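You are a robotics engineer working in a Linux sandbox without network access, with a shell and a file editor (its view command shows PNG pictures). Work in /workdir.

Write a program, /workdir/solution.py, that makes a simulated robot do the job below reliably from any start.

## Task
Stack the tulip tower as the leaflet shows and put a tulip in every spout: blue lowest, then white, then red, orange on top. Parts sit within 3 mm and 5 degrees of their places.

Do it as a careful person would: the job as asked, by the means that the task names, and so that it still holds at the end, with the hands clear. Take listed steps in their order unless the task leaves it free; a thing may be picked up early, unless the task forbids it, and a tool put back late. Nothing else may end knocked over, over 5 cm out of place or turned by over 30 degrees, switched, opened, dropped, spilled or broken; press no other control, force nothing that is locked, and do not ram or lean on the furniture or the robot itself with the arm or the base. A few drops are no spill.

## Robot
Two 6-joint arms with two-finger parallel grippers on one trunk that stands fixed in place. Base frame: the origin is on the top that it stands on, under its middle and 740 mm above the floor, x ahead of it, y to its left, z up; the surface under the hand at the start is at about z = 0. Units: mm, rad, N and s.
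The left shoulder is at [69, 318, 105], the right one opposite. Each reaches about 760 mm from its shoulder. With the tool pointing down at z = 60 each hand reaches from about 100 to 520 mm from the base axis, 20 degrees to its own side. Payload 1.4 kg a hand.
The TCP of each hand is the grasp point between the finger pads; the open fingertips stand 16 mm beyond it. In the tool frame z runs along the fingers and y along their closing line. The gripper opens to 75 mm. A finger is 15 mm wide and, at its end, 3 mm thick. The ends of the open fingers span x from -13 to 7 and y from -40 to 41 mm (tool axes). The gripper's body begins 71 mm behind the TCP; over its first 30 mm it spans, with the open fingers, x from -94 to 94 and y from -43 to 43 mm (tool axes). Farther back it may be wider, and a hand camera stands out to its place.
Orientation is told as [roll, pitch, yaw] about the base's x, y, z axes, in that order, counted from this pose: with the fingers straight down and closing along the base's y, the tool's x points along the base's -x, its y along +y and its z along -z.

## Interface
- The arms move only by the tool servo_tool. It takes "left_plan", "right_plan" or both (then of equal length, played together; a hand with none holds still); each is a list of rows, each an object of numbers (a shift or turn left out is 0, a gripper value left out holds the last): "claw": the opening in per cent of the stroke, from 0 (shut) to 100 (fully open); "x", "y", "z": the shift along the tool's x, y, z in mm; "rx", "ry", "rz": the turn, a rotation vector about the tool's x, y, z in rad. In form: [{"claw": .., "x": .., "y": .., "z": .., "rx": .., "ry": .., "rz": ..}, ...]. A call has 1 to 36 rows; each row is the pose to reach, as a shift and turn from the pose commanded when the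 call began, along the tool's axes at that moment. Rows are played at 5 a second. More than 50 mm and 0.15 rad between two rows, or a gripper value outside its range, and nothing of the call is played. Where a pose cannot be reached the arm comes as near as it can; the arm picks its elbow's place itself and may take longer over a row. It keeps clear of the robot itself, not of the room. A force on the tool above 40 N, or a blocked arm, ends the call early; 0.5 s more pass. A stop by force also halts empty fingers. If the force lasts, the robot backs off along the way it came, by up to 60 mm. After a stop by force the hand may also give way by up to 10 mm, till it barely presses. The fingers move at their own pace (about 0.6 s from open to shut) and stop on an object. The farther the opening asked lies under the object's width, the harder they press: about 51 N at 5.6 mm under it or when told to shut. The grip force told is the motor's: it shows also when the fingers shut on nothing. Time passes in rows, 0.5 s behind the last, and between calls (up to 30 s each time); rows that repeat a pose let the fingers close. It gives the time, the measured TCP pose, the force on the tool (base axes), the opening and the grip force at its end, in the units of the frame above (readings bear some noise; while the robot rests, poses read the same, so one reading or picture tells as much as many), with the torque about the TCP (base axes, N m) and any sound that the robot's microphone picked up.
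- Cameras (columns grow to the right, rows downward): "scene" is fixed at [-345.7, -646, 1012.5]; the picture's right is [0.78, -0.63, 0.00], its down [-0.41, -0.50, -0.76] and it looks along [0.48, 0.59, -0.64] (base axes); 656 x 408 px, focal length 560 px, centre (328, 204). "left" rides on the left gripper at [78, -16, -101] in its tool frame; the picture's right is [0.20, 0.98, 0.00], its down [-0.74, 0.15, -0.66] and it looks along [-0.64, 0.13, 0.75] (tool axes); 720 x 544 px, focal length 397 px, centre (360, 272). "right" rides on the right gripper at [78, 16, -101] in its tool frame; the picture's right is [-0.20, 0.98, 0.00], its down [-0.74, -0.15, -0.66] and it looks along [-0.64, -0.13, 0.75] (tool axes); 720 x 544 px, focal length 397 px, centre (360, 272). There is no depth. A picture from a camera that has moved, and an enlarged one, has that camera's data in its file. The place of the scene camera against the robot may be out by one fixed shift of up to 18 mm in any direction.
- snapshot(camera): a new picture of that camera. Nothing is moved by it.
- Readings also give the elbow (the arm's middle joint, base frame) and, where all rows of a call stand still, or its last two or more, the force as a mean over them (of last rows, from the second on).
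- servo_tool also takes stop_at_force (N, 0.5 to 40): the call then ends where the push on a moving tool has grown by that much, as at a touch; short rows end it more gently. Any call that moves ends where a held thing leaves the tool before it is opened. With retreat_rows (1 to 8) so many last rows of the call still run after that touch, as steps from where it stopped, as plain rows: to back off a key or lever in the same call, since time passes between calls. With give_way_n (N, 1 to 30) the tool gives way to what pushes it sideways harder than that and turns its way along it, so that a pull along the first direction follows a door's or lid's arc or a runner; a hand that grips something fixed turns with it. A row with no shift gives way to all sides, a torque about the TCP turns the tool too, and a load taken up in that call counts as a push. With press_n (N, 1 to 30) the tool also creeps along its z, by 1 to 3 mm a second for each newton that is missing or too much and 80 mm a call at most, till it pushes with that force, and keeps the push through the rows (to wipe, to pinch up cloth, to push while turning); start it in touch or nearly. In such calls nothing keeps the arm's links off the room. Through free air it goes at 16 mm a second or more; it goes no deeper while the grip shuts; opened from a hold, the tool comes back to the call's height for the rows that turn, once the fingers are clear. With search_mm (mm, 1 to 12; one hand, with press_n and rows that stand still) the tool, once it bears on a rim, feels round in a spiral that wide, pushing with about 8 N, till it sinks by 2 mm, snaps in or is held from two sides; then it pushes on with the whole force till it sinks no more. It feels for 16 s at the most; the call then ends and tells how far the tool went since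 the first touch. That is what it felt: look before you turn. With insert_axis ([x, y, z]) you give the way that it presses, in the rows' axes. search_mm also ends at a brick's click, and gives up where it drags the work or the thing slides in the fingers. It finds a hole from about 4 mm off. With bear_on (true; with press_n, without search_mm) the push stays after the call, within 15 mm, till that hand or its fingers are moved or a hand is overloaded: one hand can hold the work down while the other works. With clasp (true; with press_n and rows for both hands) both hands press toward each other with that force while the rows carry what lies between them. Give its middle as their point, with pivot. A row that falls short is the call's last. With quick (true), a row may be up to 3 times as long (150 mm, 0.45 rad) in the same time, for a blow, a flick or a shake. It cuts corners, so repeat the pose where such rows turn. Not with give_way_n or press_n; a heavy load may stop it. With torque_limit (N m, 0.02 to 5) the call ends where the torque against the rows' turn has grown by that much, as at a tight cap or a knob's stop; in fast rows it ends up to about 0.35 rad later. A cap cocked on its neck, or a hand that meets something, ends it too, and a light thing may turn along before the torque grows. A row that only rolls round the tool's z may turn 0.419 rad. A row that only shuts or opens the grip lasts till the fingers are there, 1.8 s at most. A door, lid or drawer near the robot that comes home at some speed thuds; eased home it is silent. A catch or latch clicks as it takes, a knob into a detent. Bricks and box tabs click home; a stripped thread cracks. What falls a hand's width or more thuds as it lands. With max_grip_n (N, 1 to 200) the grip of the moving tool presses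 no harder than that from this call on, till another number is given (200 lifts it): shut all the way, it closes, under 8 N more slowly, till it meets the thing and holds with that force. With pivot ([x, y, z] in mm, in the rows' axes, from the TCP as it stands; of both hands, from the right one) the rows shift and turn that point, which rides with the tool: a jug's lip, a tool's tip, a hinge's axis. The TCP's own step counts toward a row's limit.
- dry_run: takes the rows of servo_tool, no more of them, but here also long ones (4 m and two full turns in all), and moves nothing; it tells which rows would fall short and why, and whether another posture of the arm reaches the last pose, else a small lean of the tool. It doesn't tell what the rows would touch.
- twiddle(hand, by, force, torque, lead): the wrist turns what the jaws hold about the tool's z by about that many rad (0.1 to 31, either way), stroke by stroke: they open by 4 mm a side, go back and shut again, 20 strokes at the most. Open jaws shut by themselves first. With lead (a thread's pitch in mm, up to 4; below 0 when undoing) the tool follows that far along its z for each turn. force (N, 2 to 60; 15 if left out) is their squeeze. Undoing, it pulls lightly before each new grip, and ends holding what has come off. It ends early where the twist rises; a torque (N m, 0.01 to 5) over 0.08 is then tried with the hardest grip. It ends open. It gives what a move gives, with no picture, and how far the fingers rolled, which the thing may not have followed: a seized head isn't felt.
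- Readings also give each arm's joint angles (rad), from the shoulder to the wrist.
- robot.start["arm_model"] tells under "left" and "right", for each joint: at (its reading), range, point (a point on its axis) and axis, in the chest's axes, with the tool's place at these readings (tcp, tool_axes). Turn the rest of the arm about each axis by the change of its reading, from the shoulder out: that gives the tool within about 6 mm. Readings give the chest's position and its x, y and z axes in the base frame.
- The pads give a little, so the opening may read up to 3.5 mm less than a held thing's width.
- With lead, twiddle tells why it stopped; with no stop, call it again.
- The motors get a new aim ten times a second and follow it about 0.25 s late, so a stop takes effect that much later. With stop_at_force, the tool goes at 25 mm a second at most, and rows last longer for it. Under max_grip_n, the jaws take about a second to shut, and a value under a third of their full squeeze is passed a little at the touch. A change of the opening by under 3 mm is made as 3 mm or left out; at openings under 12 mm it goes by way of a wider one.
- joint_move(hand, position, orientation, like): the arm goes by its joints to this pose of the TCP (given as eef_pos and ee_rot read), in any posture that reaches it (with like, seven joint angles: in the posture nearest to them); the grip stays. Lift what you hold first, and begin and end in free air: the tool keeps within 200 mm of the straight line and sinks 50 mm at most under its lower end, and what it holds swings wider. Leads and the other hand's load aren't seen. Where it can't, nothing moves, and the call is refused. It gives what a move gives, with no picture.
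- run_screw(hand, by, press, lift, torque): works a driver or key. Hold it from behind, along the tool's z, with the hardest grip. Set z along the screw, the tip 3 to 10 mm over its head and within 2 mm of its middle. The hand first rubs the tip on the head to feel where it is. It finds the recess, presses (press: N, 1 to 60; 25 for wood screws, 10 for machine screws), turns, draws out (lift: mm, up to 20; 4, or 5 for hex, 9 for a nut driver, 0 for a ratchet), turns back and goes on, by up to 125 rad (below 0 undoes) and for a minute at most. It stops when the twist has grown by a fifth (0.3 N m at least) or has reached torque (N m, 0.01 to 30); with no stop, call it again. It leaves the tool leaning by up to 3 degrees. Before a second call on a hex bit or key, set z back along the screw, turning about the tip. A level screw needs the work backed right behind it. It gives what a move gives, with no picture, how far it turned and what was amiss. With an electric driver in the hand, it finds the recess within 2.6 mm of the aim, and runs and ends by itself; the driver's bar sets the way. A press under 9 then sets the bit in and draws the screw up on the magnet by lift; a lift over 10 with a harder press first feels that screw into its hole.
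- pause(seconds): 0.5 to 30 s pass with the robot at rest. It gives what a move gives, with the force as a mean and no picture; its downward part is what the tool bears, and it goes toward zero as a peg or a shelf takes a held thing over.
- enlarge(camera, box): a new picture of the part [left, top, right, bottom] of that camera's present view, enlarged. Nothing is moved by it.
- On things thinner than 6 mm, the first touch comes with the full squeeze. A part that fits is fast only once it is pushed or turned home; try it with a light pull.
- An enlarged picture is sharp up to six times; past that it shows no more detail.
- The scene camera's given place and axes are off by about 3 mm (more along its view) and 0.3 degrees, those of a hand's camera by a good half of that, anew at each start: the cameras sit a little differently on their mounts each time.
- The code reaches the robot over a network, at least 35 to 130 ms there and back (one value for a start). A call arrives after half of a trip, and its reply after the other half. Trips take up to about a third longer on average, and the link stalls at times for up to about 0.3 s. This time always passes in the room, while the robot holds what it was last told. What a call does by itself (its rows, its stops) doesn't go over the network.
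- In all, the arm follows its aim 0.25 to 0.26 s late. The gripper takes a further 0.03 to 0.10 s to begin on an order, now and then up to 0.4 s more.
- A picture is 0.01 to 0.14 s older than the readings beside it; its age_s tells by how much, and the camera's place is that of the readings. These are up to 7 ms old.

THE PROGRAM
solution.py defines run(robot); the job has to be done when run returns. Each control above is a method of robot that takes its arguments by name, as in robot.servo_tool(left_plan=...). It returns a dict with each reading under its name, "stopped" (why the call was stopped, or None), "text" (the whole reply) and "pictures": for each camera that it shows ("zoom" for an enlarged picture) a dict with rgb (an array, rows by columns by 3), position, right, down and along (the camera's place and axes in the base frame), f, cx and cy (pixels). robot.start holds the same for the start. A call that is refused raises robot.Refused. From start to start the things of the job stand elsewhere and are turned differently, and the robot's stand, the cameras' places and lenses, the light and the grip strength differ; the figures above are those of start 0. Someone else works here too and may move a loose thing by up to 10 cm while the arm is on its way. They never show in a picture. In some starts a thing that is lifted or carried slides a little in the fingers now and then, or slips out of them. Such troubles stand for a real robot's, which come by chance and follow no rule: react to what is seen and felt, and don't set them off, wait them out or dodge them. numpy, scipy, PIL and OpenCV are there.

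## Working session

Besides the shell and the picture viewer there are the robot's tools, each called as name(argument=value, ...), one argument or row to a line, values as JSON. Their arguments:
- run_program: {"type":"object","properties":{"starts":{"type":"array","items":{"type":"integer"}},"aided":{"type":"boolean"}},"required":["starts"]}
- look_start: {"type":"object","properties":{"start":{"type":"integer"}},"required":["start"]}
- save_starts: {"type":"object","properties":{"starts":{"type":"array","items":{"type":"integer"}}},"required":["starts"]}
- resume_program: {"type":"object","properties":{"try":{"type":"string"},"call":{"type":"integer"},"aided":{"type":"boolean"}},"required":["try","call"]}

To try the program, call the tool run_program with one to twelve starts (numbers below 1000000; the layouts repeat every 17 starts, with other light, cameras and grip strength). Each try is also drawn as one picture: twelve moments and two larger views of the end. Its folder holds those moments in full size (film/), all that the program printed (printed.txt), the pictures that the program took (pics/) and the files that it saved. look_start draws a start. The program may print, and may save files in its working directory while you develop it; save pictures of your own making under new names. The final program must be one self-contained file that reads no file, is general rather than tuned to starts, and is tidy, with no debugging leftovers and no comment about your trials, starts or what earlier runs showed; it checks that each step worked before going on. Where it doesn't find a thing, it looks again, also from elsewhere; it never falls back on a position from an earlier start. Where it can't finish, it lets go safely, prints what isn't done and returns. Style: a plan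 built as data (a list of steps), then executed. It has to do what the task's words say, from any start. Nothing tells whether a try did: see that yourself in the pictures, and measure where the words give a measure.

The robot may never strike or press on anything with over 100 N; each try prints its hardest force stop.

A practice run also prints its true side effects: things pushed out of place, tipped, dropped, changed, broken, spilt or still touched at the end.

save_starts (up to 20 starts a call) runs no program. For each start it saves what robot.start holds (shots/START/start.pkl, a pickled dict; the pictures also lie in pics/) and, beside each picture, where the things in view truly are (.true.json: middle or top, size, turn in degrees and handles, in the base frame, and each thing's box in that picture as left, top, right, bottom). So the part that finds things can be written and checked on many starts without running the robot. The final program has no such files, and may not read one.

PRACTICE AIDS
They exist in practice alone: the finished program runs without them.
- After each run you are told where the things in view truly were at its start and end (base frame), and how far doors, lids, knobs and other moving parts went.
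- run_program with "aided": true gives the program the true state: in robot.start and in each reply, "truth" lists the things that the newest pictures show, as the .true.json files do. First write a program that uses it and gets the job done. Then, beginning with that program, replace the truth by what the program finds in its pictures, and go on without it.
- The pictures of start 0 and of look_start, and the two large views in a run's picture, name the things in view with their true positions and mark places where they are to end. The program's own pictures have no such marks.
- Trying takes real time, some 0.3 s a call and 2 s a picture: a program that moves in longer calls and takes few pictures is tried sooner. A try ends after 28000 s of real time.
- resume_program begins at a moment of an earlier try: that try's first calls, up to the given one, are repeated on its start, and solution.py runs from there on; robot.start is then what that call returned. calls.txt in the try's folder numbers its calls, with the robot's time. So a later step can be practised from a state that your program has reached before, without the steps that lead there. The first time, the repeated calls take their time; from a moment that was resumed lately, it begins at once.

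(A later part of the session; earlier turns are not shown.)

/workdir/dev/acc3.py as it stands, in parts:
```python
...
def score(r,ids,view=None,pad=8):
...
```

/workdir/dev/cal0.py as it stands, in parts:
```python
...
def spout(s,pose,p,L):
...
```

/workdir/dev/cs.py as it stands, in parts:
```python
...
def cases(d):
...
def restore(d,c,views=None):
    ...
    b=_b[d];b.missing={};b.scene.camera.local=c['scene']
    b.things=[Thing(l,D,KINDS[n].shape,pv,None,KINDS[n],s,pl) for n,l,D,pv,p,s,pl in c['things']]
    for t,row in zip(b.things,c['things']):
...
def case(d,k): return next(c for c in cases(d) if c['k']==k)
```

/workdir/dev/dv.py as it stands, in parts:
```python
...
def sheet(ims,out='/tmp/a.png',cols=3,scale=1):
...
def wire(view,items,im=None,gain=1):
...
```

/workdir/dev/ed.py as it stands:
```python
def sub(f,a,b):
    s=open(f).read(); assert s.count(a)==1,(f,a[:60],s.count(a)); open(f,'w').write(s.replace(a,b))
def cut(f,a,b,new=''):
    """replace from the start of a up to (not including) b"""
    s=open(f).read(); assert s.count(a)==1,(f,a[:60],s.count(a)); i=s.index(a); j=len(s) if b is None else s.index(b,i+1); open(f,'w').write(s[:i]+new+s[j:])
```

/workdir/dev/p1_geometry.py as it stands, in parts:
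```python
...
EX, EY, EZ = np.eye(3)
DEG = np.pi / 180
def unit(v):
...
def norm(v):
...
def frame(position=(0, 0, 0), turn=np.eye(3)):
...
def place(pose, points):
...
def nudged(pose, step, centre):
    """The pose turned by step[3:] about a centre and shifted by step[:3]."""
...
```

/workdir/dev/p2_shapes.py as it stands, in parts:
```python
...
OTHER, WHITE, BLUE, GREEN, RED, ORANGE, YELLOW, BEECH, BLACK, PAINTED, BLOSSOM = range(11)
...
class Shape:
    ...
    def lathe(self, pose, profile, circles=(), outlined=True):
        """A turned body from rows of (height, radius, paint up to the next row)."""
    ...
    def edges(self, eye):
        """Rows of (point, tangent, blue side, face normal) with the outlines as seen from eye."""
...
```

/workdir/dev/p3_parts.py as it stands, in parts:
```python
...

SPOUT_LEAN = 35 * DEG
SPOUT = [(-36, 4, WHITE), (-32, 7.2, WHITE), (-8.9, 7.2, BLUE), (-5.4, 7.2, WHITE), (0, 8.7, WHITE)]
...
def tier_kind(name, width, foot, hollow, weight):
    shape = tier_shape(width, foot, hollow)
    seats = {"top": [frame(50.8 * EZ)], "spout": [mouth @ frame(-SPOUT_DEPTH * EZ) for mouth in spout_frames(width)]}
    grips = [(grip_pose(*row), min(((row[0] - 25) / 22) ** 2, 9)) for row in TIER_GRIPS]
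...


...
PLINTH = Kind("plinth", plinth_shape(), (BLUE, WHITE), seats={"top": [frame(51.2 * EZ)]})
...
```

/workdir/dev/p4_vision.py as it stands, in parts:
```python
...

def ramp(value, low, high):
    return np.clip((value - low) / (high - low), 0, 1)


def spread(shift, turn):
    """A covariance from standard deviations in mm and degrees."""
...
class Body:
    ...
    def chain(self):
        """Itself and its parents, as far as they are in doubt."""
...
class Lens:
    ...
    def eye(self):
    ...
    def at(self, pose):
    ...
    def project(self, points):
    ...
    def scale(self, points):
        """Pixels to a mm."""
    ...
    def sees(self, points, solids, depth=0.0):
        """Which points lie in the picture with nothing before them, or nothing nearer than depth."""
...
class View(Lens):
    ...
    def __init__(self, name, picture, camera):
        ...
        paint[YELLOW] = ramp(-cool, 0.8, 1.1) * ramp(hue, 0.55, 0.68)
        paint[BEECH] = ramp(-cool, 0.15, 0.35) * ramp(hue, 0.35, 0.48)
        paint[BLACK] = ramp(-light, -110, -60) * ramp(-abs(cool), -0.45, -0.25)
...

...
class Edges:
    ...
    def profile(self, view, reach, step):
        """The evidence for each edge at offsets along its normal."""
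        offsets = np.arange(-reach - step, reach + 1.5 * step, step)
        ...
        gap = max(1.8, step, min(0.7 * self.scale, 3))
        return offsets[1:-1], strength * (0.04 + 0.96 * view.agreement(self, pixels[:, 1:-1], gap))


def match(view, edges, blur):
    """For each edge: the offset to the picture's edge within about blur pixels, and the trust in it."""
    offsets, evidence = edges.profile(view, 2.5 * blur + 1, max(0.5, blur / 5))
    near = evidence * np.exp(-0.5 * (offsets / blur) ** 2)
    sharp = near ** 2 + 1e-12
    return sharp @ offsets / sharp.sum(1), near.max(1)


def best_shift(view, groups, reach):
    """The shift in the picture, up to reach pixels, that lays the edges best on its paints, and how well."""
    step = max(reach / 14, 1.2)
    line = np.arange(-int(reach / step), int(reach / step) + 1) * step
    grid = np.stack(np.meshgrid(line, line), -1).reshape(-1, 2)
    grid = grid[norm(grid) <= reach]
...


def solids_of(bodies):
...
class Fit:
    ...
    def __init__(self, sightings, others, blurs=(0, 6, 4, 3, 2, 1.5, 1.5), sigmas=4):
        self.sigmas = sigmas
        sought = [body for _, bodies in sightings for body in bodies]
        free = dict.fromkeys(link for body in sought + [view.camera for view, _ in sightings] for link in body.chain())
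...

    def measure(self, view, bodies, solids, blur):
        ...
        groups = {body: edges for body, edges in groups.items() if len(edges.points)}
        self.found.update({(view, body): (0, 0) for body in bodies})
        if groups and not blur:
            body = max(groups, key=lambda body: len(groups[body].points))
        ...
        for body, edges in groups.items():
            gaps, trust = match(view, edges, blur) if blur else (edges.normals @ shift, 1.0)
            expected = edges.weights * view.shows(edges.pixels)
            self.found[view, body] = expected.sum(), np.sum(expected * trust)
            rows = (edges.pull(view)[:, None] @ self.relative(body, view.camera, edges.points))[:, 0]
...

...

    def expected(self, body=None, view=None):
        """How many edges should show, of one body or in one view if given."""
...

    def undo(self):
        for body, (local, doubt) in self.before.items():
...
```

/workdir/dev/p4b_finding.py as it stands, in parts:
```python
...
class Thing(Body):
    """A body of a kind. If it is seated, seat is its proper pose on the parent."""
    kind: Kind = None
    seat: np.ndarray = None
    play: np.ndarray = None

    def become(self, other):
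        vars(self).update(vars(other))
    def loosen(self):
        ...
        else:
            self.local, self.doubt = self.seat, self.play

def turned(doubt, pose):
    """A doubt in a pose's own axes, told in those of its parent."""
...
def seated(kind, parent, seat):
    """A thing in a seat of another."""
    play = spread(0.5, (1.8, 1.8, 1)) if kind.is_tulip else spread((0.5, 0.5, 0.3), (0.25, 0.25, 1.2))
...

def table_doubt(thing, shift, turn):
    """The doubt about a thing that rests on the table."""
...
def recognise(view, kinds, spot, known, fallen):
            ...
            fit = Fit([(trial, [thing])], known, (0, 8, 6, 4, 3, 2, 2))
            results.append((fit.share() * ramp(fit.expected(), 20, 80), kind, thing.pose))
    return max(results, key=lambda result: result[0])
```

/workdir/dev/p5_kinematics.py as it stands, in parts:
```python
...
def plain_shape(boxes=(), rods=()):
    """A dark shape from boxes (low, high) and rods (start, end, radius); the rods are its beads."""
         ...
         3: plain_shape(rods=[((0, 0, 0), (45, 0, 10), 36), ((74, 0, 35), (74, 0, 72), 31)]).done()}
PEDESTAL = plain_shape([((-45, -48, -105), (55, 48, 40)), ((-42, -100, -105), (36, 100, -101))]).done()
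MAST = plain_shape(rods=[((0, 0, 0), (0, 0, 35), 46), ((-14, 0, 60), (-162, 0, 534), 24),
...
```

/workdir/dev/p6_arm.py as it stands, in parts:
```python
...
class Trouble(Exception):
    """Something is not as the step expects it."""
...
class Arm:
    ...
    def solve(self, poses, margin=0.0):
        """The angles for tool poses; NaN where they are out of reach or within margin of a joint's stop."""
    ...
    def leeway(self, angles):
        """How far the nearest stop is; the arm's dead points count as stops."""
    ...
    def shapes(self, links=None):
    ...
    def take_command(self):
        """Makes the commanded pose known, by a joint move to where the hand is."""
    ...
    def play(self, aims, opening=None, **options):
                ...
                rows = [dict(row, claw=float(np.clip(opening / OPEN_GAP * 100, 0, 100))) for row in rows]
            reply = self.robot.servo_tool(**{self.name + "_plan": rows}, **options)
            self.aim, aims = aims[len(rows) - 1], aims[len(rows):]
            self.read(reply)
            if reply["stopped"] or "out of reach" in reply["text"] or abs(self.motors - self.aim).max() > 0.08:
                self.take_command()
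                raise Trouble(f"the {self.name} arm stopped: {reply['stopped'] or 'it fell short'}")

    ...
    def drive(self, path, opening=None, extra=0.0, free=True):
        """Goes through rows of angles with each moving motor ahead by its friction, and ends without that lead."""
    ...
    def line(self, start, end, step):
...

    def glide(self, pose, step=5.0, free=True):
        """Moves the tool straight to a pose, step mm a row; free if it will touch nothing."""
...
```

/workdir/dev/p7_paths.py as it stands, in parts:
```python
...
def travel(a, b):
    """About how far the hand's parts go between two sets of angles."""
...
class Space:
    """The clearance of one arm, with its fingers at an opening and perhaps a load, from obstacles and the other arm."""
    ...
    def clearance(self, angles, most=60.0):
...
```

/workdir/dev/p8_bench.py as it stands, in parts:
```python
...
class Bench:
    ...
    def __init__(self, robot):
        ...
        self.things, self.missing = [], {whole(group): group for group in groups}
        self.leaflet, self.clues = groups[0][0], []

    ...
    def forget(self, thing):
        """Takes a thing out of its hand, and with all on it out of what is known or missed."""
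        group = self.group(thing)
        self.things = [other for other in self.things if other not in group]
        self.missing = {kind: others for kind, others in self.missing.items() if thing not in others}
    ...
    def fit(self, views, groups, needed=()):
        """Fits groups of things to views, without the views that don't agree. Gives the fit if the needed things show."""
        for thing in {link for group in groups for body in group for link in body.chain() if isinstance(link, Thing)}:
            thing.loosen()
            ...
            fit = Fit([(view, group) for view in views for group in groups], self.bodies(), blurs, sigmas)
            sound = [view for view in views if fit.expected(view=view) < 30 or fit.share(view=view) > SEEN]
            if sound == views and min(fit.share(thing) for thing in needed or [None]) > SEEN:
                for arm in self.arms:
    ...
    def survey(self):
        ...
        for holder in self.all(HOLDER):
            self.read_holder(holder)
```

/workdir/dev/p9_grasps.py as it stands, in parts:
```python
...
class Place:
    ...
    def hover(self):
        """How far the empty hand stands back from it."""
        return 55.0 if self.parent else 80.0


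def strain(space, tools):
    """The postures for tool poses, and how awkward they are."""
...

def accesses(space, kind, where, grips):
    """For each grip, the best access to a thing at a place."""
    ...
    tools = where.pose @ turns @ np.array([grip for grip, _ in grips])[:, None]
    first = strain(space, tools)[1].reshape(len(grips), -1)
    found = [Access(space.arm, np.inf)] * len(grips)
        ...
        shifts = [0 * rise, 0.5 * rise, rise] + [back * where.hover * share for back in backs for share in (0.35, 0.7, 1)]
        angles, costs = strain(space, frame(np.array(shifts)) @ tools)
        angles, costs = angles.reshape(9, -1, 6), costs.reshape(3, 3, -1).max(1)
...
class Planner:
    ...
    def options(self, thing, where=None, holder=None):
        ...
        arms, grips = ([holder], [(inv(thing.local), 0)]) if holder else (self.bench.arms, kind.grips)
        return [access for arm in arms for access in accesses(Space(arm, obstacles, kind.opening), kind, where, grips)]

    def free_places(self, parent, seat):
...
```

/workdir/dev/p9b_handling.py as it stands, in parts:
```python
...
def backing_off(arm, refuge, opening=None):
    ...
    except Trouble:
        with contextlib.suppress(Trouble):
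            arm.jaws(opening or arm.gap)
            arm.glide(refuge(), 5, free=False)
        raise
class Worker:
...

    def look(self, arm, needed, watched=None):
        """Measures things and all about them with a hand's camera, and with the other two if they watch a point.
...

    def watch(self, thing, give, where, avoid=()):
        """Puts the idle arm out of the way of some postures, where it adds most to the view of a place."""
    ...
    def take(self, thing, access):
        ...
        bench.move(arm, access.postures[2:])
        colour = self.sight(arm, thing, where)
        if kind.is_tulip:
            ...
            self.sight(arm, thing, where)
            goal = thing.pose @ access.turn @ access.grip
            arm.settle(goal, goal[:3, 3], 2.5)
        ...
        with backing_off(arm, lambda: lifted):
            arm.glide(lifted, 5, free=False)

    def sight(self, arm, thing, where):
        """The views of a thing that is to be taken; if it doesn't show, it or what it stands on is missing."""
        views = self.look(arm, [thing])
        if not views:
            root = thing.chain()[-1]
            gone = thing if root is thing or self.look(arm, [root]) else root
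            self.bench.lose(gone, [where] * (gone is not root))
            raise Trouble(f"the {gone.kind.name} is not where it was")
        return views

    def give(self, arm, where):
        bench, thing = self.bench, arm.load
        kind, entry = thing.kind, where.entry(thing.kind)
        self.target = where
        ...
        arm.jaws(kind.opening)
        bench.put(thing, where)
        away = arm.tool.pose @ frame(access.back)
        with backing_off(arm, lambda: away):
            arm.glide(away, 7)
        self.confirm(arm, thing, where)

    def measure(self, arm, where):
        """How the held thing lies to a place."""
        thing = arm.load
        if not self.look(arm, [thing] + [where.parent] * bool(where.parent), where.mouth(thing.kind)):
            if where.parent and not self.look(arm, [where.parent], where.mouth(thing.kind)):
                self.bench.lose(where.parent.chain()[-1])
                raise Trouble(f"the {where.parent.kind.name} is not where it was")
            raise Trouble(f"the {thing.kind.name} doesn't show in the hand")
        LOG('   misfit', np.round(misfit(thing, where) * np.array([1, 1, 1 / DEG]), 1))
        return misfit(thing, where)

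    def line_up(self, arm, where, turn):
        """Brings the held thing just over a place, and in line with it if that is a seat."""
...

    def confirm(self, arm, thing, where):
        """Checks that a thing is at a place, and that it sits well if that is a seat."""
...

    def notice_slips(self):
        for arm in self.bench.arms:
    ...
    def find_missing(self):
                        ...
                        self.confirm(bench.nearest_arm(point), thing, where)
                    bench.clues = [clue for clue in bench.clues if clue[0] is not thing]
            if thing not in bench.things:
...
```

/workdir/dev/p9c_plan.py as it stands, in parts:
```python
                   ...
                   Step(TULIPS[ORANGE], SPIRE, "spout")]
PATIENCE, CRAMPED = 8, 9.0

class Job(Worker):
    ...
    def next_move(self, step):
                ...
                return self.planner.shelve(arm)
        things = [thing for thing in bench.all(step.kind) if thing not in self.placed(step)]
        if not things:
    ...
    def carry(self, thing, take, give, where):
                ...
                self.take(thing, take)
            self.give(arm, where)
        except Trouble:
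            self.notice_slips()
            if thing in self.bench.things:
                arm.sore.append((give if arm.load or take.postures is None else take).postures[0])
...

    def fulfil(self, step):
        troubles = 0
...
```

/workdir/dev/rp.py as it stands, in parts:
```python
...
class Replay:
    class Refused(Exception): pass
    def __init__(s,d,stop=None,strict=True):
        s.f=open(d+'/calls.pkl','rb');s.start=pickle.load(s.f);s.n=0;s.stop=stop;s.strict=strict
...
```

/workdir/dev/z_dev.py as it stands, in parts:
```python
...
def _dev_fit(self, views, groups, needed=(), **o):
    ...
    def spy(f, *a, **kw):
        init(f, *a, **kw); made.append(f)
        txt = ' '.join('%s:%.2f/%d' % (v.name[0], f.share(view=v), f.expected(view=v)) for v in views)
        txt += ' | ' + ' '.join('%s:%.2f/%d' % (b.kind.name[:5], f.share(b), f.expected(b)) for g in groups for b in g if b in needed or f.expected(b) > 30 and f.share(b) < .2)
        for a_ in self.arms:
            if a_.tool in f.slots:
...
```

View /tmp/a.png

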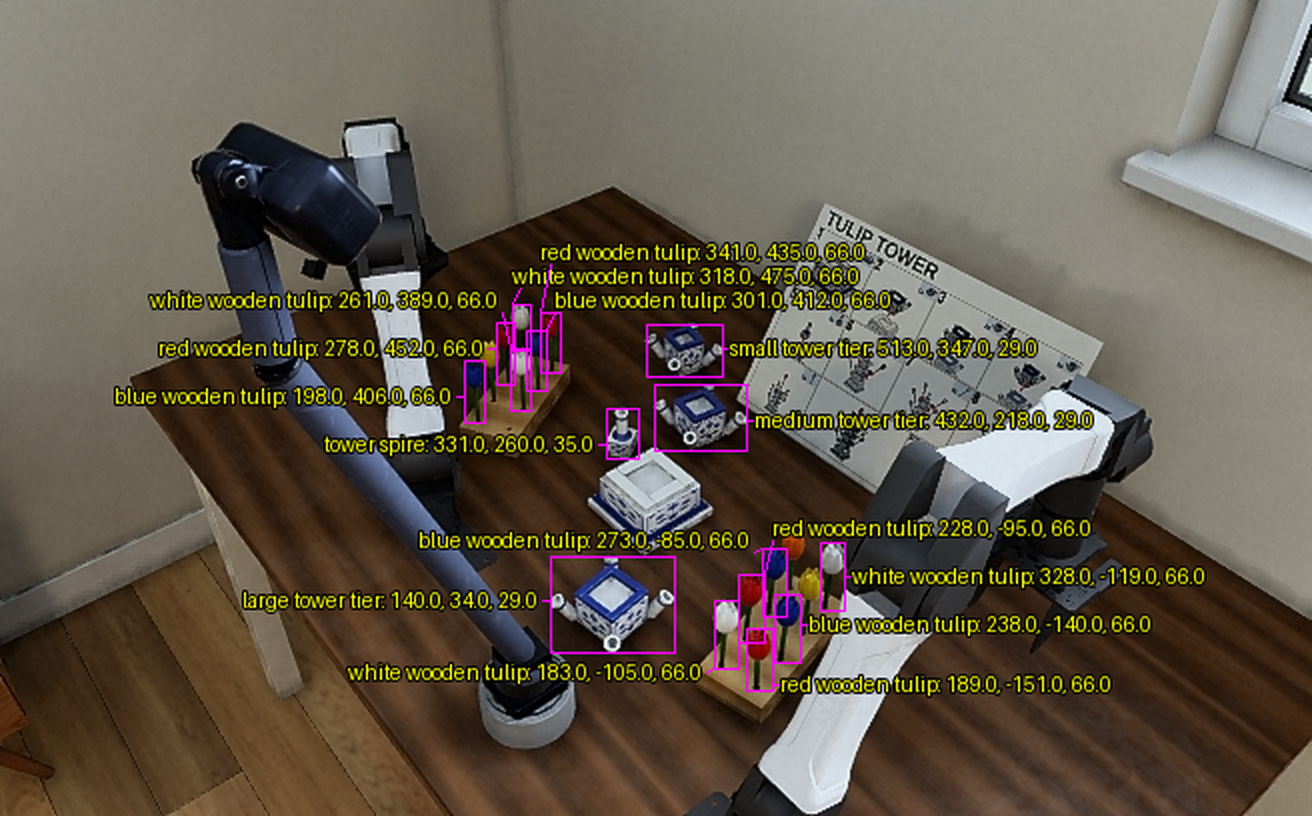

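```bash
cd /workdir/dev; python - <<'E'
from ed import *
f='p4_vision.py'
sub(f,"        paint[BEECH] = ramp(-cool, 0.15, 0.35) * ramp(hue, 0.35, 0.48)","        paint[BEECH] = np.maximum(ramp(-cool, 0.15, 0.35) * ramp(hue, 0.35, 0.48), ramp(light, 240, 255))")
sub(f,'''        """The evidence for each edge at offsets along its normal."""''','''        """Offsets along the normals, how sharply the picture changes there, and how well its paints agree."""''')
sub(f,"        return offsets[1:-1], strength * (0.04 + 0.96 * view.agreement(self, pixels[:, 1:-1], gap))","        return offsets[1:-1], strength, view.agreement(self, pixels[:, 1:-1], gap)")
cut(f,"def match(view","def best_shift",'''def match(view, edges, blur):
    """For each edge: the offset to the picture's edge within about blur pixels, the trust in it, and its score.

    The score asks less of the paints than the trust does, as shadows and glare change them.
    """
    offsets, strength, agreement = edges.profile(view, 2.5 * blur + 1, max(0.5, blur / 5))
    strength = strength * np.exp(-0.5 * (offsets / blur) ** 2)
    trust = strength * (0.04 + 0.96 * agreement)
    sharp = trust ** 2 + 1e-12
    return sharp @ offsets / sharp.sum(1), trust.max(1), np.max(strength * (0.65 + 0.35 * agreement), 1)


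''')
sub(f,"        self.sigmas = sigmas\n","        self.views, self.sigmas = list(dict.fromkeys(view for view, _ in sightings)), sigmas\n")
sub(f,"        self.found.update({(view, body): (0, 0) for body in bodies})\n","        self.found.update({(view, body): np.zeros(3) for body in bodies})\n")
sub(f,"            gaps, trust = match(view, edges, blur) if blur else (edges.normals @ shift, 1.0)","            gaps, trust, score = match(view, edges, blur) if blur else (edges.normals @ shift, 1.0, 1.0)")
sub(f,"= expected.sum(), np.sum(expected * trust)","= np.array([np.sum(expected * value) for value in (1, trust, score)])")
cut(f,"    def expected(self","    def undo",'''    def tally(self, bodies=None, view=None):
        """How many edges should show, and the sums of their trust and score; of some bodies or one view if given."""
        return sum((row for (seer, body), row in self.found.items()
                    if view in (None, seer) and body in (bodies or [body])), np.zeros(3))

    def shows(self, bodies=None, view=None):
        """Whether bodies show plainly in a view, or in any."""
        tallies = [self.tally(bodies, each) for each in ([view] if view else self.views)]
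        return any(score > PLAIN * (count + 8) for count, _, score in tallies)

    def denies(self, bodies=None, view=None):
        """Whether bodies should show and don't."""
        return self.tally(bodies, view)[0] > 45 and not self.shows(bodies, view)

''')
sub(f,"def ramp(value","PLAIN = 0.42\n\n\ndef ramp(value")
f='p4b_finding.py'
sub(f,"            results.append((fit.share() * ramp(fit.expected(), 20, 80), kind, thing.pose))","            count, trust, _ = fit.tally()\n            results.append((trust / (count + 5) * ramp(count, 20, 80), kind, thing.pose))")
sub(f,'''If it is seated, seat is its proper pose on the parent."""''','''If it is seated, seat is that seat on the parent, and rest how it should lie there."""''')
sub(f,"    play: np.ndarray = None\n","    play: np.ndarray = None\n    rest: np.ndarray = None\n")
sub(f,"self.local, self.doubt = self.seat, self.play","self.local, self.doubt = self.rest, self.play")
cut(f,'    """A thing in a seat of another."""',"def table_doubt",'''    """A thing in a seat of another; in a leaning seat it droops."""
    play = spread(0.5, (1.8, 1.8, 1)) if kind.is_tulip else spread((0.5, 0.5, 0.3), (0.25, 0.25, 1.2))
    rest = nudged(seat, np.r_[0, 0, 0, unit(np.cross(EZ, seat[:3, 2])) * DROOP], place(seat, 12 * EZ))
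    return Thing(rest, turned(play, seat), kind.shape, 12 * EZ, parent, kind, seat, turned(play, seat), rest)


''')
f='p3_parts.py'
sub(f,"SPOUT_LEAN = 35 * DEG","SPOUT_LEAN, DROOP = 35 * DEG, 3.7 * DEG")
sub(f,'"top": [frame(50.8 * EZ)]','"top": [frame(50.2 * EZ)]')
f='p8_bench.py'
sub(f,"        group = self.group(thing)\n        self.things = [other","        group = next((group for group in self.missing.values() if group[0] is thing), self.group(thing))\n        self.things = [other")
sub(f,"            sound = [view for view in views if fit.expected(view=view) < 30 or fit.share(view=view) > SEEN]\n            if sound == views and min(fit.share(thing) for thing in needed or [None]) > SEEN:",
"            sound = [view for view in views if not fit.denies(view=view)]\n            if sound == views and fit.shows() and all(fit.shows(self.group(thing)) for thing in needed):")
sub(f,'Gives the fit if the needed things show."""','''

        Gives the fit if the needed things show, each with what sits on it.
        """''')
sub(f,"that don't agree. \n","that don't agree.\n")
f='p6_arm.py'
sub(f,'''            reply = self.robot.servo_tool(**{self.name + "_plan": rows}, **options)
''','''            try:
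                reply = self.robot.servo_tool(**{self.name + "_plan": rows}, **options)
            except self.robot.Refused as refusal:
                self.take_command()
                raise Trouble(f"the {self.name} arm refused: {refusal}") from None
''')
cut(f,"    def glide(self",None,'''    def glide(self, pose, step=5.0, free=True, least=1.0):
        """Moves the tool straight to a pose, or a least share of the way, step mm a row; free if it touches nothing."""
        path = self.line(self.tool.pose, pose, step)
        within = np.cumprod(~np.isnan(path[:, 0])).astype(bool)
        if within.mean() < least:
            raise Trouble(f"the {self.name} arm can't reach")
        self.drive(path[within], free=free)
''')
f='p9_grasps.py'
cut(f,"def strain(","def accesses",'''def strain(space, tools, reserve):
    """The postures for tool poses, and how awkward they are; the reserve (0 to 1) is kept from stops and obstacles."""
    arm = space.arm
    angles = arm.solve(tools, 0.04 * reserve)
    costs, able = np.full(len(angles), np.inf), ~np.isnan(angles[:, 0])
    if able.any():
        rows = angles[able]
        gaps = space.clearance(rows, 16)
        sore = 8 * sum(np.exp(-(travel(rows, posture) / 100) ** 2) for posture in arm.sore) ** 3
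        costs[able] = (np.where(gaps > 3 * reserve, ((16 - gaps) / 4.5) ** 2, np.inf) + (rows[:, 4] / 0.9) ** 2
                       + (rows[:, 5] / 1.3) ** 2 + (np.maximum(0.22 - arm.leeway(rows), 0) / 0.055) ** 2 + sore)
    return angles, costs


''')
sub(f,"def accesses(space, kind, where, grips):","def accesses(space, kind, where, grips, reserve):")
sub(f,"strain(space, tools)[1]","strain(space, tools, reserve)[1]")
sub(f,"frame(np.array(shifts)) @ tools)","frame(np.array(shifts)) @ tools, reserve)")
sub(f,"        return [access for arm in arms for access in accesses(Space(arm, obstacles, kind.opening), kind, where, grips)]","        return [access for arm in arms\n                for access in accesses(Space(arm, obstacles, kind.opening), kind, where, grips, 0 if holder else 1)]")
sub(f,"return 55.0 if self.parent","return 45.0 if self.parent")

f='p9b_handling.py'
sub(f,"            arm.glide(refuge(), 5, free=False)","            arm.glide(refuge(), 5, free=False, least=0.1)")
cut(f,"    def look(self","    def watch",'''    def look(self, arm, needed, watched=None, radius=95):
        """Measures things and all about them with a hand's camera, and with the other two if they watch a point.

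        Gives the fit if the needed things show.
        """
        bench = self.bench
        views = [bench.picture(arm.lens)]
        if watched is not None:
            views += [bench.picture(lens, watched, radius) for lens in (bench.other(arm).lens, bench.scene)]
        rest = [thing for thing in bench.things if thing not in (arm.load, bench.leaflet)]
        return bench.fit(views, [rest] + [[arm.load]] * bool(arm.load), needed)

''')
cut(f,"        colour = self.sight(arm","            goal = thing.pose @",'''        views = self.sight(arm, thing, where)
        if kind.is_tulip:
            bench.read_colours([thing], views)
            if thing.kind is not kind or thing not in bench.things:
                raise Trouble(f"what was taken for a {kind.name} is none")
        start = arm.tool.pose
        with backing_off(arm, lambda: start, kind.opening):
            for share in (0,) if where.parent else (0.55, 0):
                arm.glide(thing.pose @ access.turn @ access.grip @ frame(share * access.back), 7)
                self.sight(arm, thing, where)
''')
sub(f,"            arm.glide(lifted, 5, free=False)","            arm.glide(lifted, 5, free=False, least=0.8)")
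cut(f,"        views = self.look(arm, [thing])\n","    def give",'''        root = thing.chain()[-1]
        fit = self.look(arm, [root])
        if not fit or fit.denies([thing]):
            gone = thing if fit else root
            self.bench.lose(gone, [where] * (gone is not root))
            raise Trouble(f"the {gone.kind.name} is not where it was")
        return fit.views

''')
cut(f,"        away = arm.tool.pose @ frame(access.back)","    def line_up",'''        away = arm.tool.pose @ frame(access.back)
        with contextlib.suppress(Trouble), backing_off(arm, lambda: away):
            arm.glide(away, 7, least=0.5)
        self.confirm(thing, where, arm)

    def measure(self, arm, where):
        """How the held thing lies to a place. Over a seat, both have to show."""
        thing = arm.load
        if not self.look(arm, [thing, where.parent] if where.parent else [], where.mouth(thing.kind)) and where.parent:
            if not self.look(arm, [where.parent], where.mouth(thing.kind)):
                self.bench.lose(where.parent.chain()[-1])
                raise Trouble(f"the {where.parent.kind.name} is not where it was")
            raise Trouble(f"the {thing.kind.name} doesn't show in the hand")
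        LOG('   misfit', np.round(misfit(thing, where) * np.array([1, 1, 1 / DEG]), 1))
        return misfit(thing, where)

''')
cut(f,"    def confirm(self","    def notice_slips",'''    def confirm(self, thing, where, arm=None):
        """Checks that a thing is at a place, and that it sits well if that is a seat.

        It looks from where the arm is, if one is given, and then from elsewhere.
        """
        bench, shun = self.bench, []
        for viewer in (arm, None):
            bench.put(thing, where)
            if not viewer:
                viewer = bench.nearest_arm(thing.centre)
                bench.inspect(viewer, thing, shun)
            seen = self.look(viewer, [thing], where.mouth(thing.kind))
            shun.append(viewer.lens.eye)
            LOG('   after', bool(seen), np.round(misfit(thing, where) * np.array([1, 1, 1 / DEG]), 1))
            limits = (3.5, 3, 6.5 * DEG) if thing.kind.is_tulip else (2.5, 2, 3 * DEG)
            if seen and (not where.parent or np.all(np.abs(misfit(thing, where)) < limits)):
                thing.seat = where.seat if where.parent else None
                return
        if not seen:
            bench.lose(thing)
        raise Trouble(f"the {thing.kind.name} {'sits askew' if seen else 'is not where it was left'}")

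''')
cut(f,"                    bench.put(thing, where)\n                    with","                    bench.clues = ",'''                    with contextlib.suppress(Trouble):
                        self.confirm(thing, where)
''')
f='p9c_plan.py'
sub(f,"if thing not in self.placed(step)]","if thing not in self.placed(step) and len(bench.group(thing)) == 1]")
cut(f,"    def fulfil(self",None,'''    def persist(self, action, finished):
        """Repeats an action till it has finished its work, or has had too much trouble. Tells whether it has."""
        troubles = 0
        while not finished() and troubles < PATIENCE:
            try:
                self.notice_slips()
                action()
            except Trouble as trouble:
                print(f"Trying again, as {trouble}.")
                LOG('TROUBLE', self.bench.robot.n, trouble)
                troubles += 1
        return finished()

    def survey(self):
        return self.persist(self.bench.survey, lambda: self.bench.surveyed)

    def fulfil(self, step):
        def advance():
            self.find_missing()
            self.carry(*self.next_move(step))

        return self.persist(advance, lambda: self.done(step))

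    def audit(self):
        """Looks at the whole tower, and more closely at each of its parts that doesn't show plainly."""
        bench = self.bench
        for plinth in bench.all(PLINTH):
            parts, fit = [thing for thing in bench.group(plinth) if thing.seat is not None], None
            points = np.array([thing.centre for thing in [plinth] + parts])
            with contextlib.suppress(Trouble):
                for arm in bench.arms:
                    bench.station(arm, lambda lens, solids: lens.sees(points, solids, 40).mean()
                                  + bench.scene.sees(points, solids, 40).mean(), [points.mean(0)])
                fit = self.look(bench.arms[0], [plinth], points.mean(0), 200)
            for thing in parts:
                if thing in bench.things and not (fit and fit.shows([thing])):
                    LOG('AUDIT', thing.kind.name)
                    with contextlib.suppress(Trouble):
                        self.confirm(thing, Place(thing.parent, thing.seat))

    def let_go(self):
        """Sets down what the hands still hold, and takes them clear of the tower."""
        bench = self.bench
        for arm in bench.arms:
            self.persist(lambda: arm.load and self.carry(*self.planner.shelve(arm)), lambda: not arm.load)
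        for arm, plinth in itertools.product(bench.arms, bench.all(PLINTH)):
            with contextlib.suppress(Trouble):
                bench.station(arm, lambda lens, _: min(norm((lens.eye - plinth.centre)[:2]), 400) / 400)


def run(robot):
    job = Job(Bench(robot))
    if job.survey():
        for _ in range(ROUNDS):
            if not all(job.fulfil(step) for step in PLAN):
                break
            job.audit()
            if all(job.done(step) for step in PLAN):
                break
    job.let_go()
    undone = [step for step in PLAN if not job.done(step)]
    print("\\n".join(f"Not done: {step}." for step in undone) or "The tower is stacked, with a tulip in every spout.")
''')
sub(f,"PATIENCE, CRAMPED = 8, 9.0","PATIENCE, ROUNDS, CRAMPED = 10, 3, 9.0")
sub(f,"            self.give(arm, where)\n","            self.give(arm, where)\n            for each in self.bench.arms:\n                each.sore.clear()\n")
f='p8_bench.py'
sub(f,"self.leaflet, self.clues = groups[0][0], []","self.leaflet, self.clues, self.surveyed = groups[0][0], [], False")
sub(f,"            self.read_holder(holder)\n","            self.read_holder(holder)\n        self.surveyed = True\n")
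f='z_dev.py'
cut(f,"        txt = ' '.join('%s:%.2f/%d' % (v.name[0]","        for a_ in",'''        sc = lambda b=None, v=None: '%.2f/%d' % (f.tally(b, v)[2] / (f.tally(b, v)[0] + 8), f.tally(b, v)[0])
        txt = ' '.join(v.name[0] + ':' + sc(None, v) for v in views)
        txt += ' | ' + ' '.join(b.kind.name[:5] + ':' + sc([b]) for g in groups for b in g if b in needed or f.denies([b]))
''')
E
cat > x5.py <<'E'


_run, _survey = run, Bench.survey
BENCH = []
def _dev_survey(self):
    BENCH.append(self)
    try: _survey(self)
    finally: dump_world(self)
Bench.survey = _dev_survey
def run(robot):
    try: _run(Recorder(robot))
    finally:
        dump_world(BENCH[0], 'end.pkl')
        LOG('END cpu %.0f real %.0f' % (time.process_time(), time.time() - T0))
E
./mk.sh z_dev.py x5.py; sed -n '/def survey/,$p' p8_bench.py
```

```text
2176 /workdir/solution.py
    def survey(self):
        """Finds all things, and learns the true places of the scene camera and of the hands."""
        found = self.scan(self.scene, self.picture(self.scene), SPOTS, False)
        for arm in self.arms:
            arm.take_command()
            start = arm.tool.pose
            out = unit((start[:3, 3] - arm.shoulder) * [1, 1, 0])
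            for shift, tilt, step in ((70 * EZ, 0.25, 12), (170 * EZ - 40 * out, 0.75, 25)):
                arm.glide(nudged(start, np.r_[shift, np.cross(out, EZ) * tilt], start[:3, 3]), step)
        self.level_scene(found + self.search(SPOTS, True, [self.scene] * 2))
        for arm in self.arms:
            shun, china = [], sorted(self.all(*CHINA), key=lambda thing: abs(norm(thing.centre - arm.shoulder) - 380))
            views = (self.inspect(arm, thing, shun) for thing in (china * 6)[:6])
            if len(list(itertools.islice(filter(None, views), 3))) < 2:
                raise Trouble(f"the {arm.name} hand's camera shows too little to tell where the hand is")
        self.search(SPOTS, True, ([arm.lens for arm in self.arms] + [self.scene]) * 3)
        for holder in self.all(HOLDER):
            self.read_holder(holder)
        self.surveyed = True
```

```bash
cd /workdir/dev; export OMP_NUM_THREADS=1 OPENBLAS_NUM_THREADS=1; python - <<'E'
from ed import *
f='p8_bench.py'
sub(f,'''            for shift, tilt, step in ((70 * EZ, 0.25, 12), (170 * EZ - 40 * out, 0.75, 25)):
                arm.glide(nudged(start, np.r_[shift, np.cross(out, EZ) * tilt], start[:3, 3]), step)''','''            for shift, tilt, step in ((70 * EZ, 0.25, 12), (170 * EZ - 40 * out, 0.75, 25)) * int(start[2, 3] < 170):
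                arm.glide(nudged(start, np.r_[shift, np.cross(out, EZ) * tilt], start[:3, 3]), step, least=0.3)''')
E
cat > t10.py <<'E'
from cs import *
found=[]
for d in ('../runs/020_start6','../runs/020_start8','../runs/020_start1'):
  for c in cases(d):
    b,_,G,N=restore(d,c,[])
    for n,p in c['views']:
        if n=='scene': continue
        a=next(a for a in b.arms if a.name==n);L=a.lens.at(a.camera.pose);L.f=p['f'];L.centre=np.array([p['cx'],p['cy']])
        for k,(sh,po) in enumerate(b.fixtures()[1:]):
            pts=place(po,[(0,0,-100),(0,0,-50),(0,0,20)])
            if L.sees(pts,solids_of(b.bodies()),90).all() and ((pts-L.eye)@L.pose[:3,2]>0).all(): found.append((L.scale(pts[1]),d,c['k'],n,k,np.degrees(np.arctan2(*(L.eye-pts[0])[1::-1]))))
found.sort(reverse=True);ims=[];az=[]
for s,d,k,n,j,a in found:
    if len(ims)<4 and all(abs(a-x)>12 for x in az):
        az.append(a);b,V,G,N=restore(d,case(d,k));b.fit(V,G);v=next(v for v in V if v.name==n);sh,po=b.fixtures()[1+j]
        im=wire(v,[(sh,po)]+b.arms[j].shapes()[:1],gain=.55);c=v.project(place(po,(0,0,-30))).astype(int);r=int(130*s)
        im=cv2.copyMakeBorder(im,r,r,r,r,0)[c[1]:c[1]+2*r,c[0]:c[0]+2*r];ims.append(cv2.resize(im,(520,520),interpolation=cv2.INTER_CUBIC));print(d,k,n,j,round(a),s,b.arms[j].angles)
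sheet(ims,cols=2)
E
python t10.py
```

```text
Traceback (most recent call last):
  File "/workdir/dev/t10.py", line 15, in <module>
    az.append(a);b,V,G,N=restore(d,case(d,k));b.fit(V,G);v=next(v for v in V if v.name==n);sh,po=b.fixtures()[1+j]
                                              ~~~~~^^^^^
  File "/workdir/dev/p8_bench.py", line 150, in fit
    fit = Fit([(view, group) for view in views for group in groups], self.bodies(), blurs, sigmas)
  File "/workdir/dev/p4_vision.py", line 235, in __init__
    pull = known @ np.concatenate([offset(body.local, self.before[body][0], body.anchor) for body in free])
                                                                            ^^^^^^^^^^^
  File "/workdir/dev/p4_vision.py", line 32, in anchor
    return place(self.local, self.shape.middle if self.pivot is None else self.pivot)
  File "/workdir/dev/p1_geometry.py", line 55, in place
    return np.asarray(points, float) @ pose[:3, :3].T + pose[:3, 3]
                                       ~~~~^^^^^^^^
TypeError: 'NoneType' object is not subscriptable
```

View /tmp/a.png

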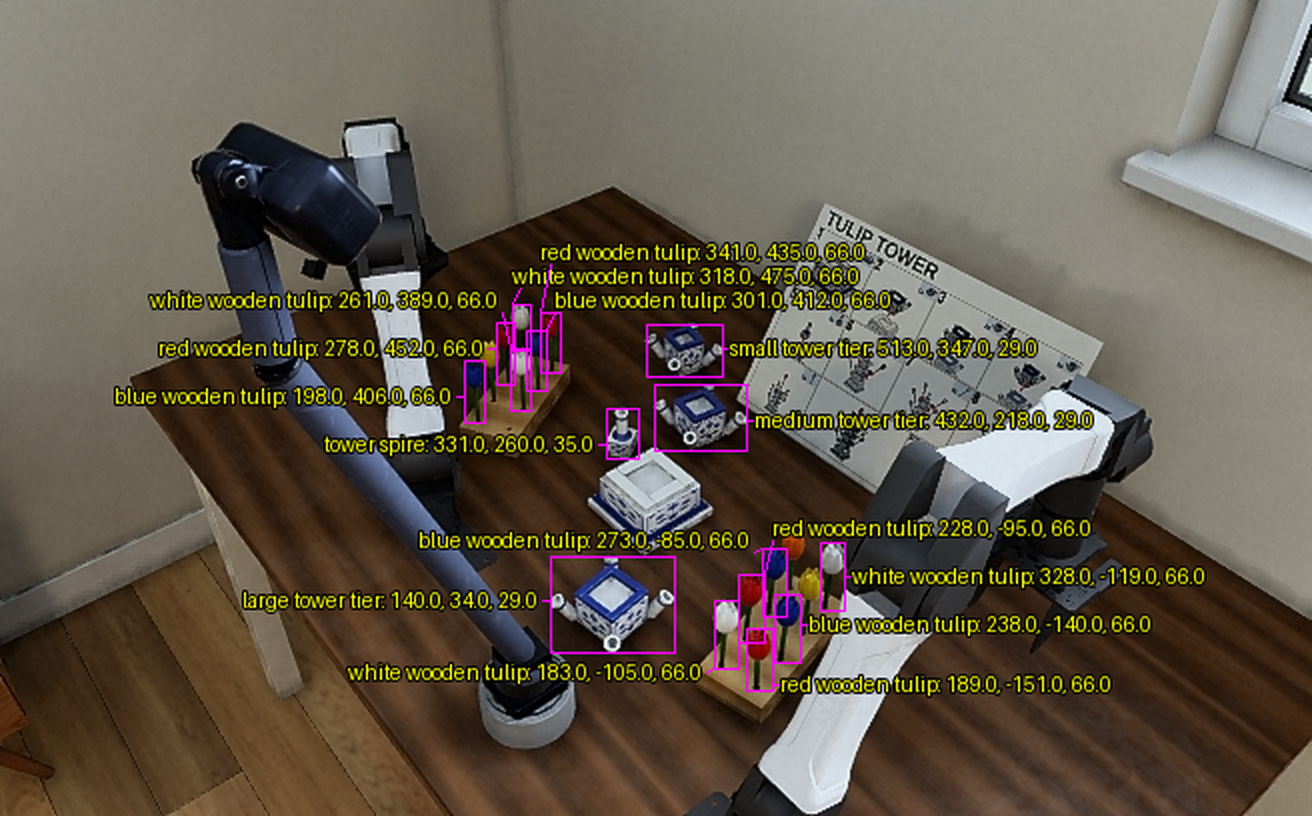

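```bash
cd /workdir/dev; export OMP_NUM_THREADS=1 OPENBLAS_NUM_THREADS=1; sed -i 's/None,KINDS\[n\],s,pl) for/None,KINDS[n],s,pl,None if s is None else seated(KINDS[n],None,s).rest) for/' cs.py; python t10.py
```

```text
../runs/020_start8 81 right 0 -75 1.1343069163459594 [-0.7  -0.6   0.5   1.15 -0.5  -0.38]
../runs/020_start6 29 left 1 79 0.8370835954174863 [ 0.52 -0.03 -0.1   0.96  0.82 -0.74]
../runs/020_start1 27 left 1 55 0.7880273715061994 [ 1.58 -0.51  0.56  1.09 -0.92  1.  ]
../runs/020_start1 4 right 0 -92 0.6887446209577403 [-0.79  0.17 -0.23  1.25 -0.09 -1.37]
```

View /tmp/a.png

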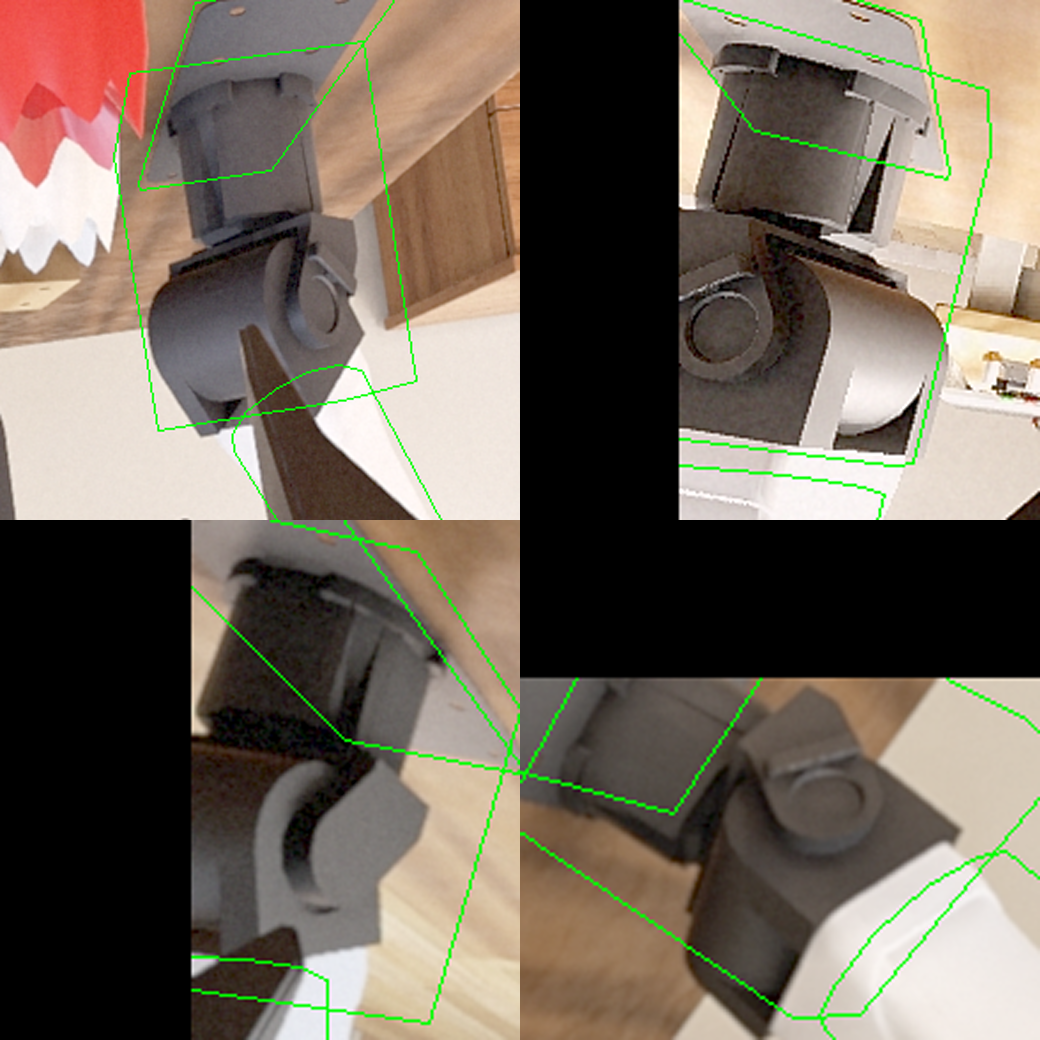

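```bash
cd /workdir/dev; export OMP_NUM_THREADS=1 OPENBLAS_NUM_THREADS=1; python - <<'E'
from ed import *
f='p5_kinematics.py'
sub(f,"PEDESTAL = plain_shape([((-45, -48, -105), (55, 48, 40)), ((-42, -100, -105), (36, 100, -101))]).done()","""PEDESTAL = plain_shape([((-42, -100, -105), (36, 100, -101))])
PEDESTAL.lathe(np.eye(4), [(-105, 42, BLACK), (-42, 42, BLACK), (-22, 62, BLACK), (38, 62, BLACK)], outlined=False)
PEDESTAL.done()""")
E
cat > t7.py <<'E'
"""offline plan feasibility on surveyed worlds"""
from w import *
for d in sys.argv[1:]:
    b=world(d);J=Job(b);t=time.time();out=[]
    for step in PLAN:
        for _ in range(14):
            if J.done(step): break
            try: th,take,give,goal=J.next_move(step)
            except Trouble as e:
                out.append('FAIL-'+step.kind.name[:3]);take=None
                c=[x for x in b.all(step.kind) if x not in J.placed(step)]
                if not c: break
                th=c[0];goal=J.planner.free_places(b.all(step.base)[0],step.seat)[0]
            b.put(th,goal);th.seat=goal.seat if goal.parent else None
            if take: out.append('%s%s%d:%.0f+%.0f'%('' if goal.parent and goal.parent.kind is step.base else '>'+th.kind.name[:3]+('h' if goal.parent else 't'),take.arm.name[0].upper(),round(np.degrees(np.arctan2(take.grip[0,2],-take.grip[2,2]))),take.cost,give.cost))
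    print(d.split('start')[1],b.all(PLINTH)[0].pose[:2,3].round(),*out,'%.0fs'%(time.time()-t),flush=True)
E
sed -i 's/    def __init__(s,d/    def __init__(s,d/' rp.py; ls ../runs | grep "^017"; (python t7.py ../runs/017_start{0,1,2,3} & python t7.py ../runs/017_start{7,22,38,6}; wait) 2>&1 | tail -20
```

```text
017_start0
017_start1
017_start2
017_start22
017_start3
017_start38
017_start6
017_start7
017_start8
  File "/workdir/dev/p8_bench.py", line 248, in read_holder
    views = [self.inspect(self.nearest_arm(holder.centre), unread[0], shun)]
             ~~~~~~~~~~~~^^^^^^^^^^^^^^^^^^^^^^^^^^^^^^^^^^^^^^^^^^^^^^^^^^
  File "/workdir/dev/p8_bench.py", line 174, in inspect
    self.station(arm, merit, [points.mean(0)])
    ~~~~~~~~~~~~^^^^^^^^^^^^^^^^^^^^^^^^^^^^^^
  File "/workdir/dev/p8_bench.py", line 126, in station
    self.move(arm, options[np.argsort(away / 6000 + 0.03 * (away > 1) - merits)[:4]], insist)
    ~~~~~~~~~^^^^^^^^^^^^^^^^^^^^^^^^^^^^^^^^^^^^^^^^^^^^^^^^^^^^^^^^^^^^^^^^^^^^^^^^^^^^^^^^
  File "/workdir/dev/p8_bench.py", line 100, in move
    if arm.allows(path):
       ~~~~~~~~~~^^^^^^
  File "/workdir/dev/p6_arm.py", line 148, in allows
    except self.robot.Refused:
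           ^^^^^^^^^^^^^^^^^^
AttributeError: type object 'R' has no attribute 'Refused'
7 [242. 307.] L10:1+1 L20:0+3 FAIL-sma >spitL24:0+0 L40:0+4 L50:3+3 R40:3+1 R20:2+0 FAIL-blu L60:2+2 R40:2+1 R20:2+0 FAIL-whi L70:4+3 R50:1+2 R30:0+0 >redtL60:5+19 R100:15+13 >oratR50:3+11 R90:14+6 18s
22 [341. 149.] L20:0+0 L20:0+1 L30:0+1 L32:8+8 L40:2+2 R40:2+1 L20:0+0 R20:2+0 L50:3+2 R40:2+2 L10:2+0 R20:2+0 L60:2+3 R50:1+2 L20:0+0 R20:0+0 L60:2+2 5s
38 [340. 249.] L20:0+0 L30:0+0 >smatL10:1+0 L30:0+0 L40:0+4 R40:2+2 L50:2+1 L20:2+1 R20:2+0 R50:3+2 L60:3+2 L30:2+1 R10:1+0 L70:2+3 R60:2+2 L30:0+1 R20:0+0 L60:2+2 7s
6 [328. 167.] L20:2+0 L20:0+0 L30:1+0 L40:0+5 R40:2+1 L40:2+1 L20:1+0 R20:2+0 L50:3+2 R40:2+2 L10:0+0 R20:2+0 L60:2+3 R50:1+2 L20:0+0 R20:0+0 L60:2+2 5s
```

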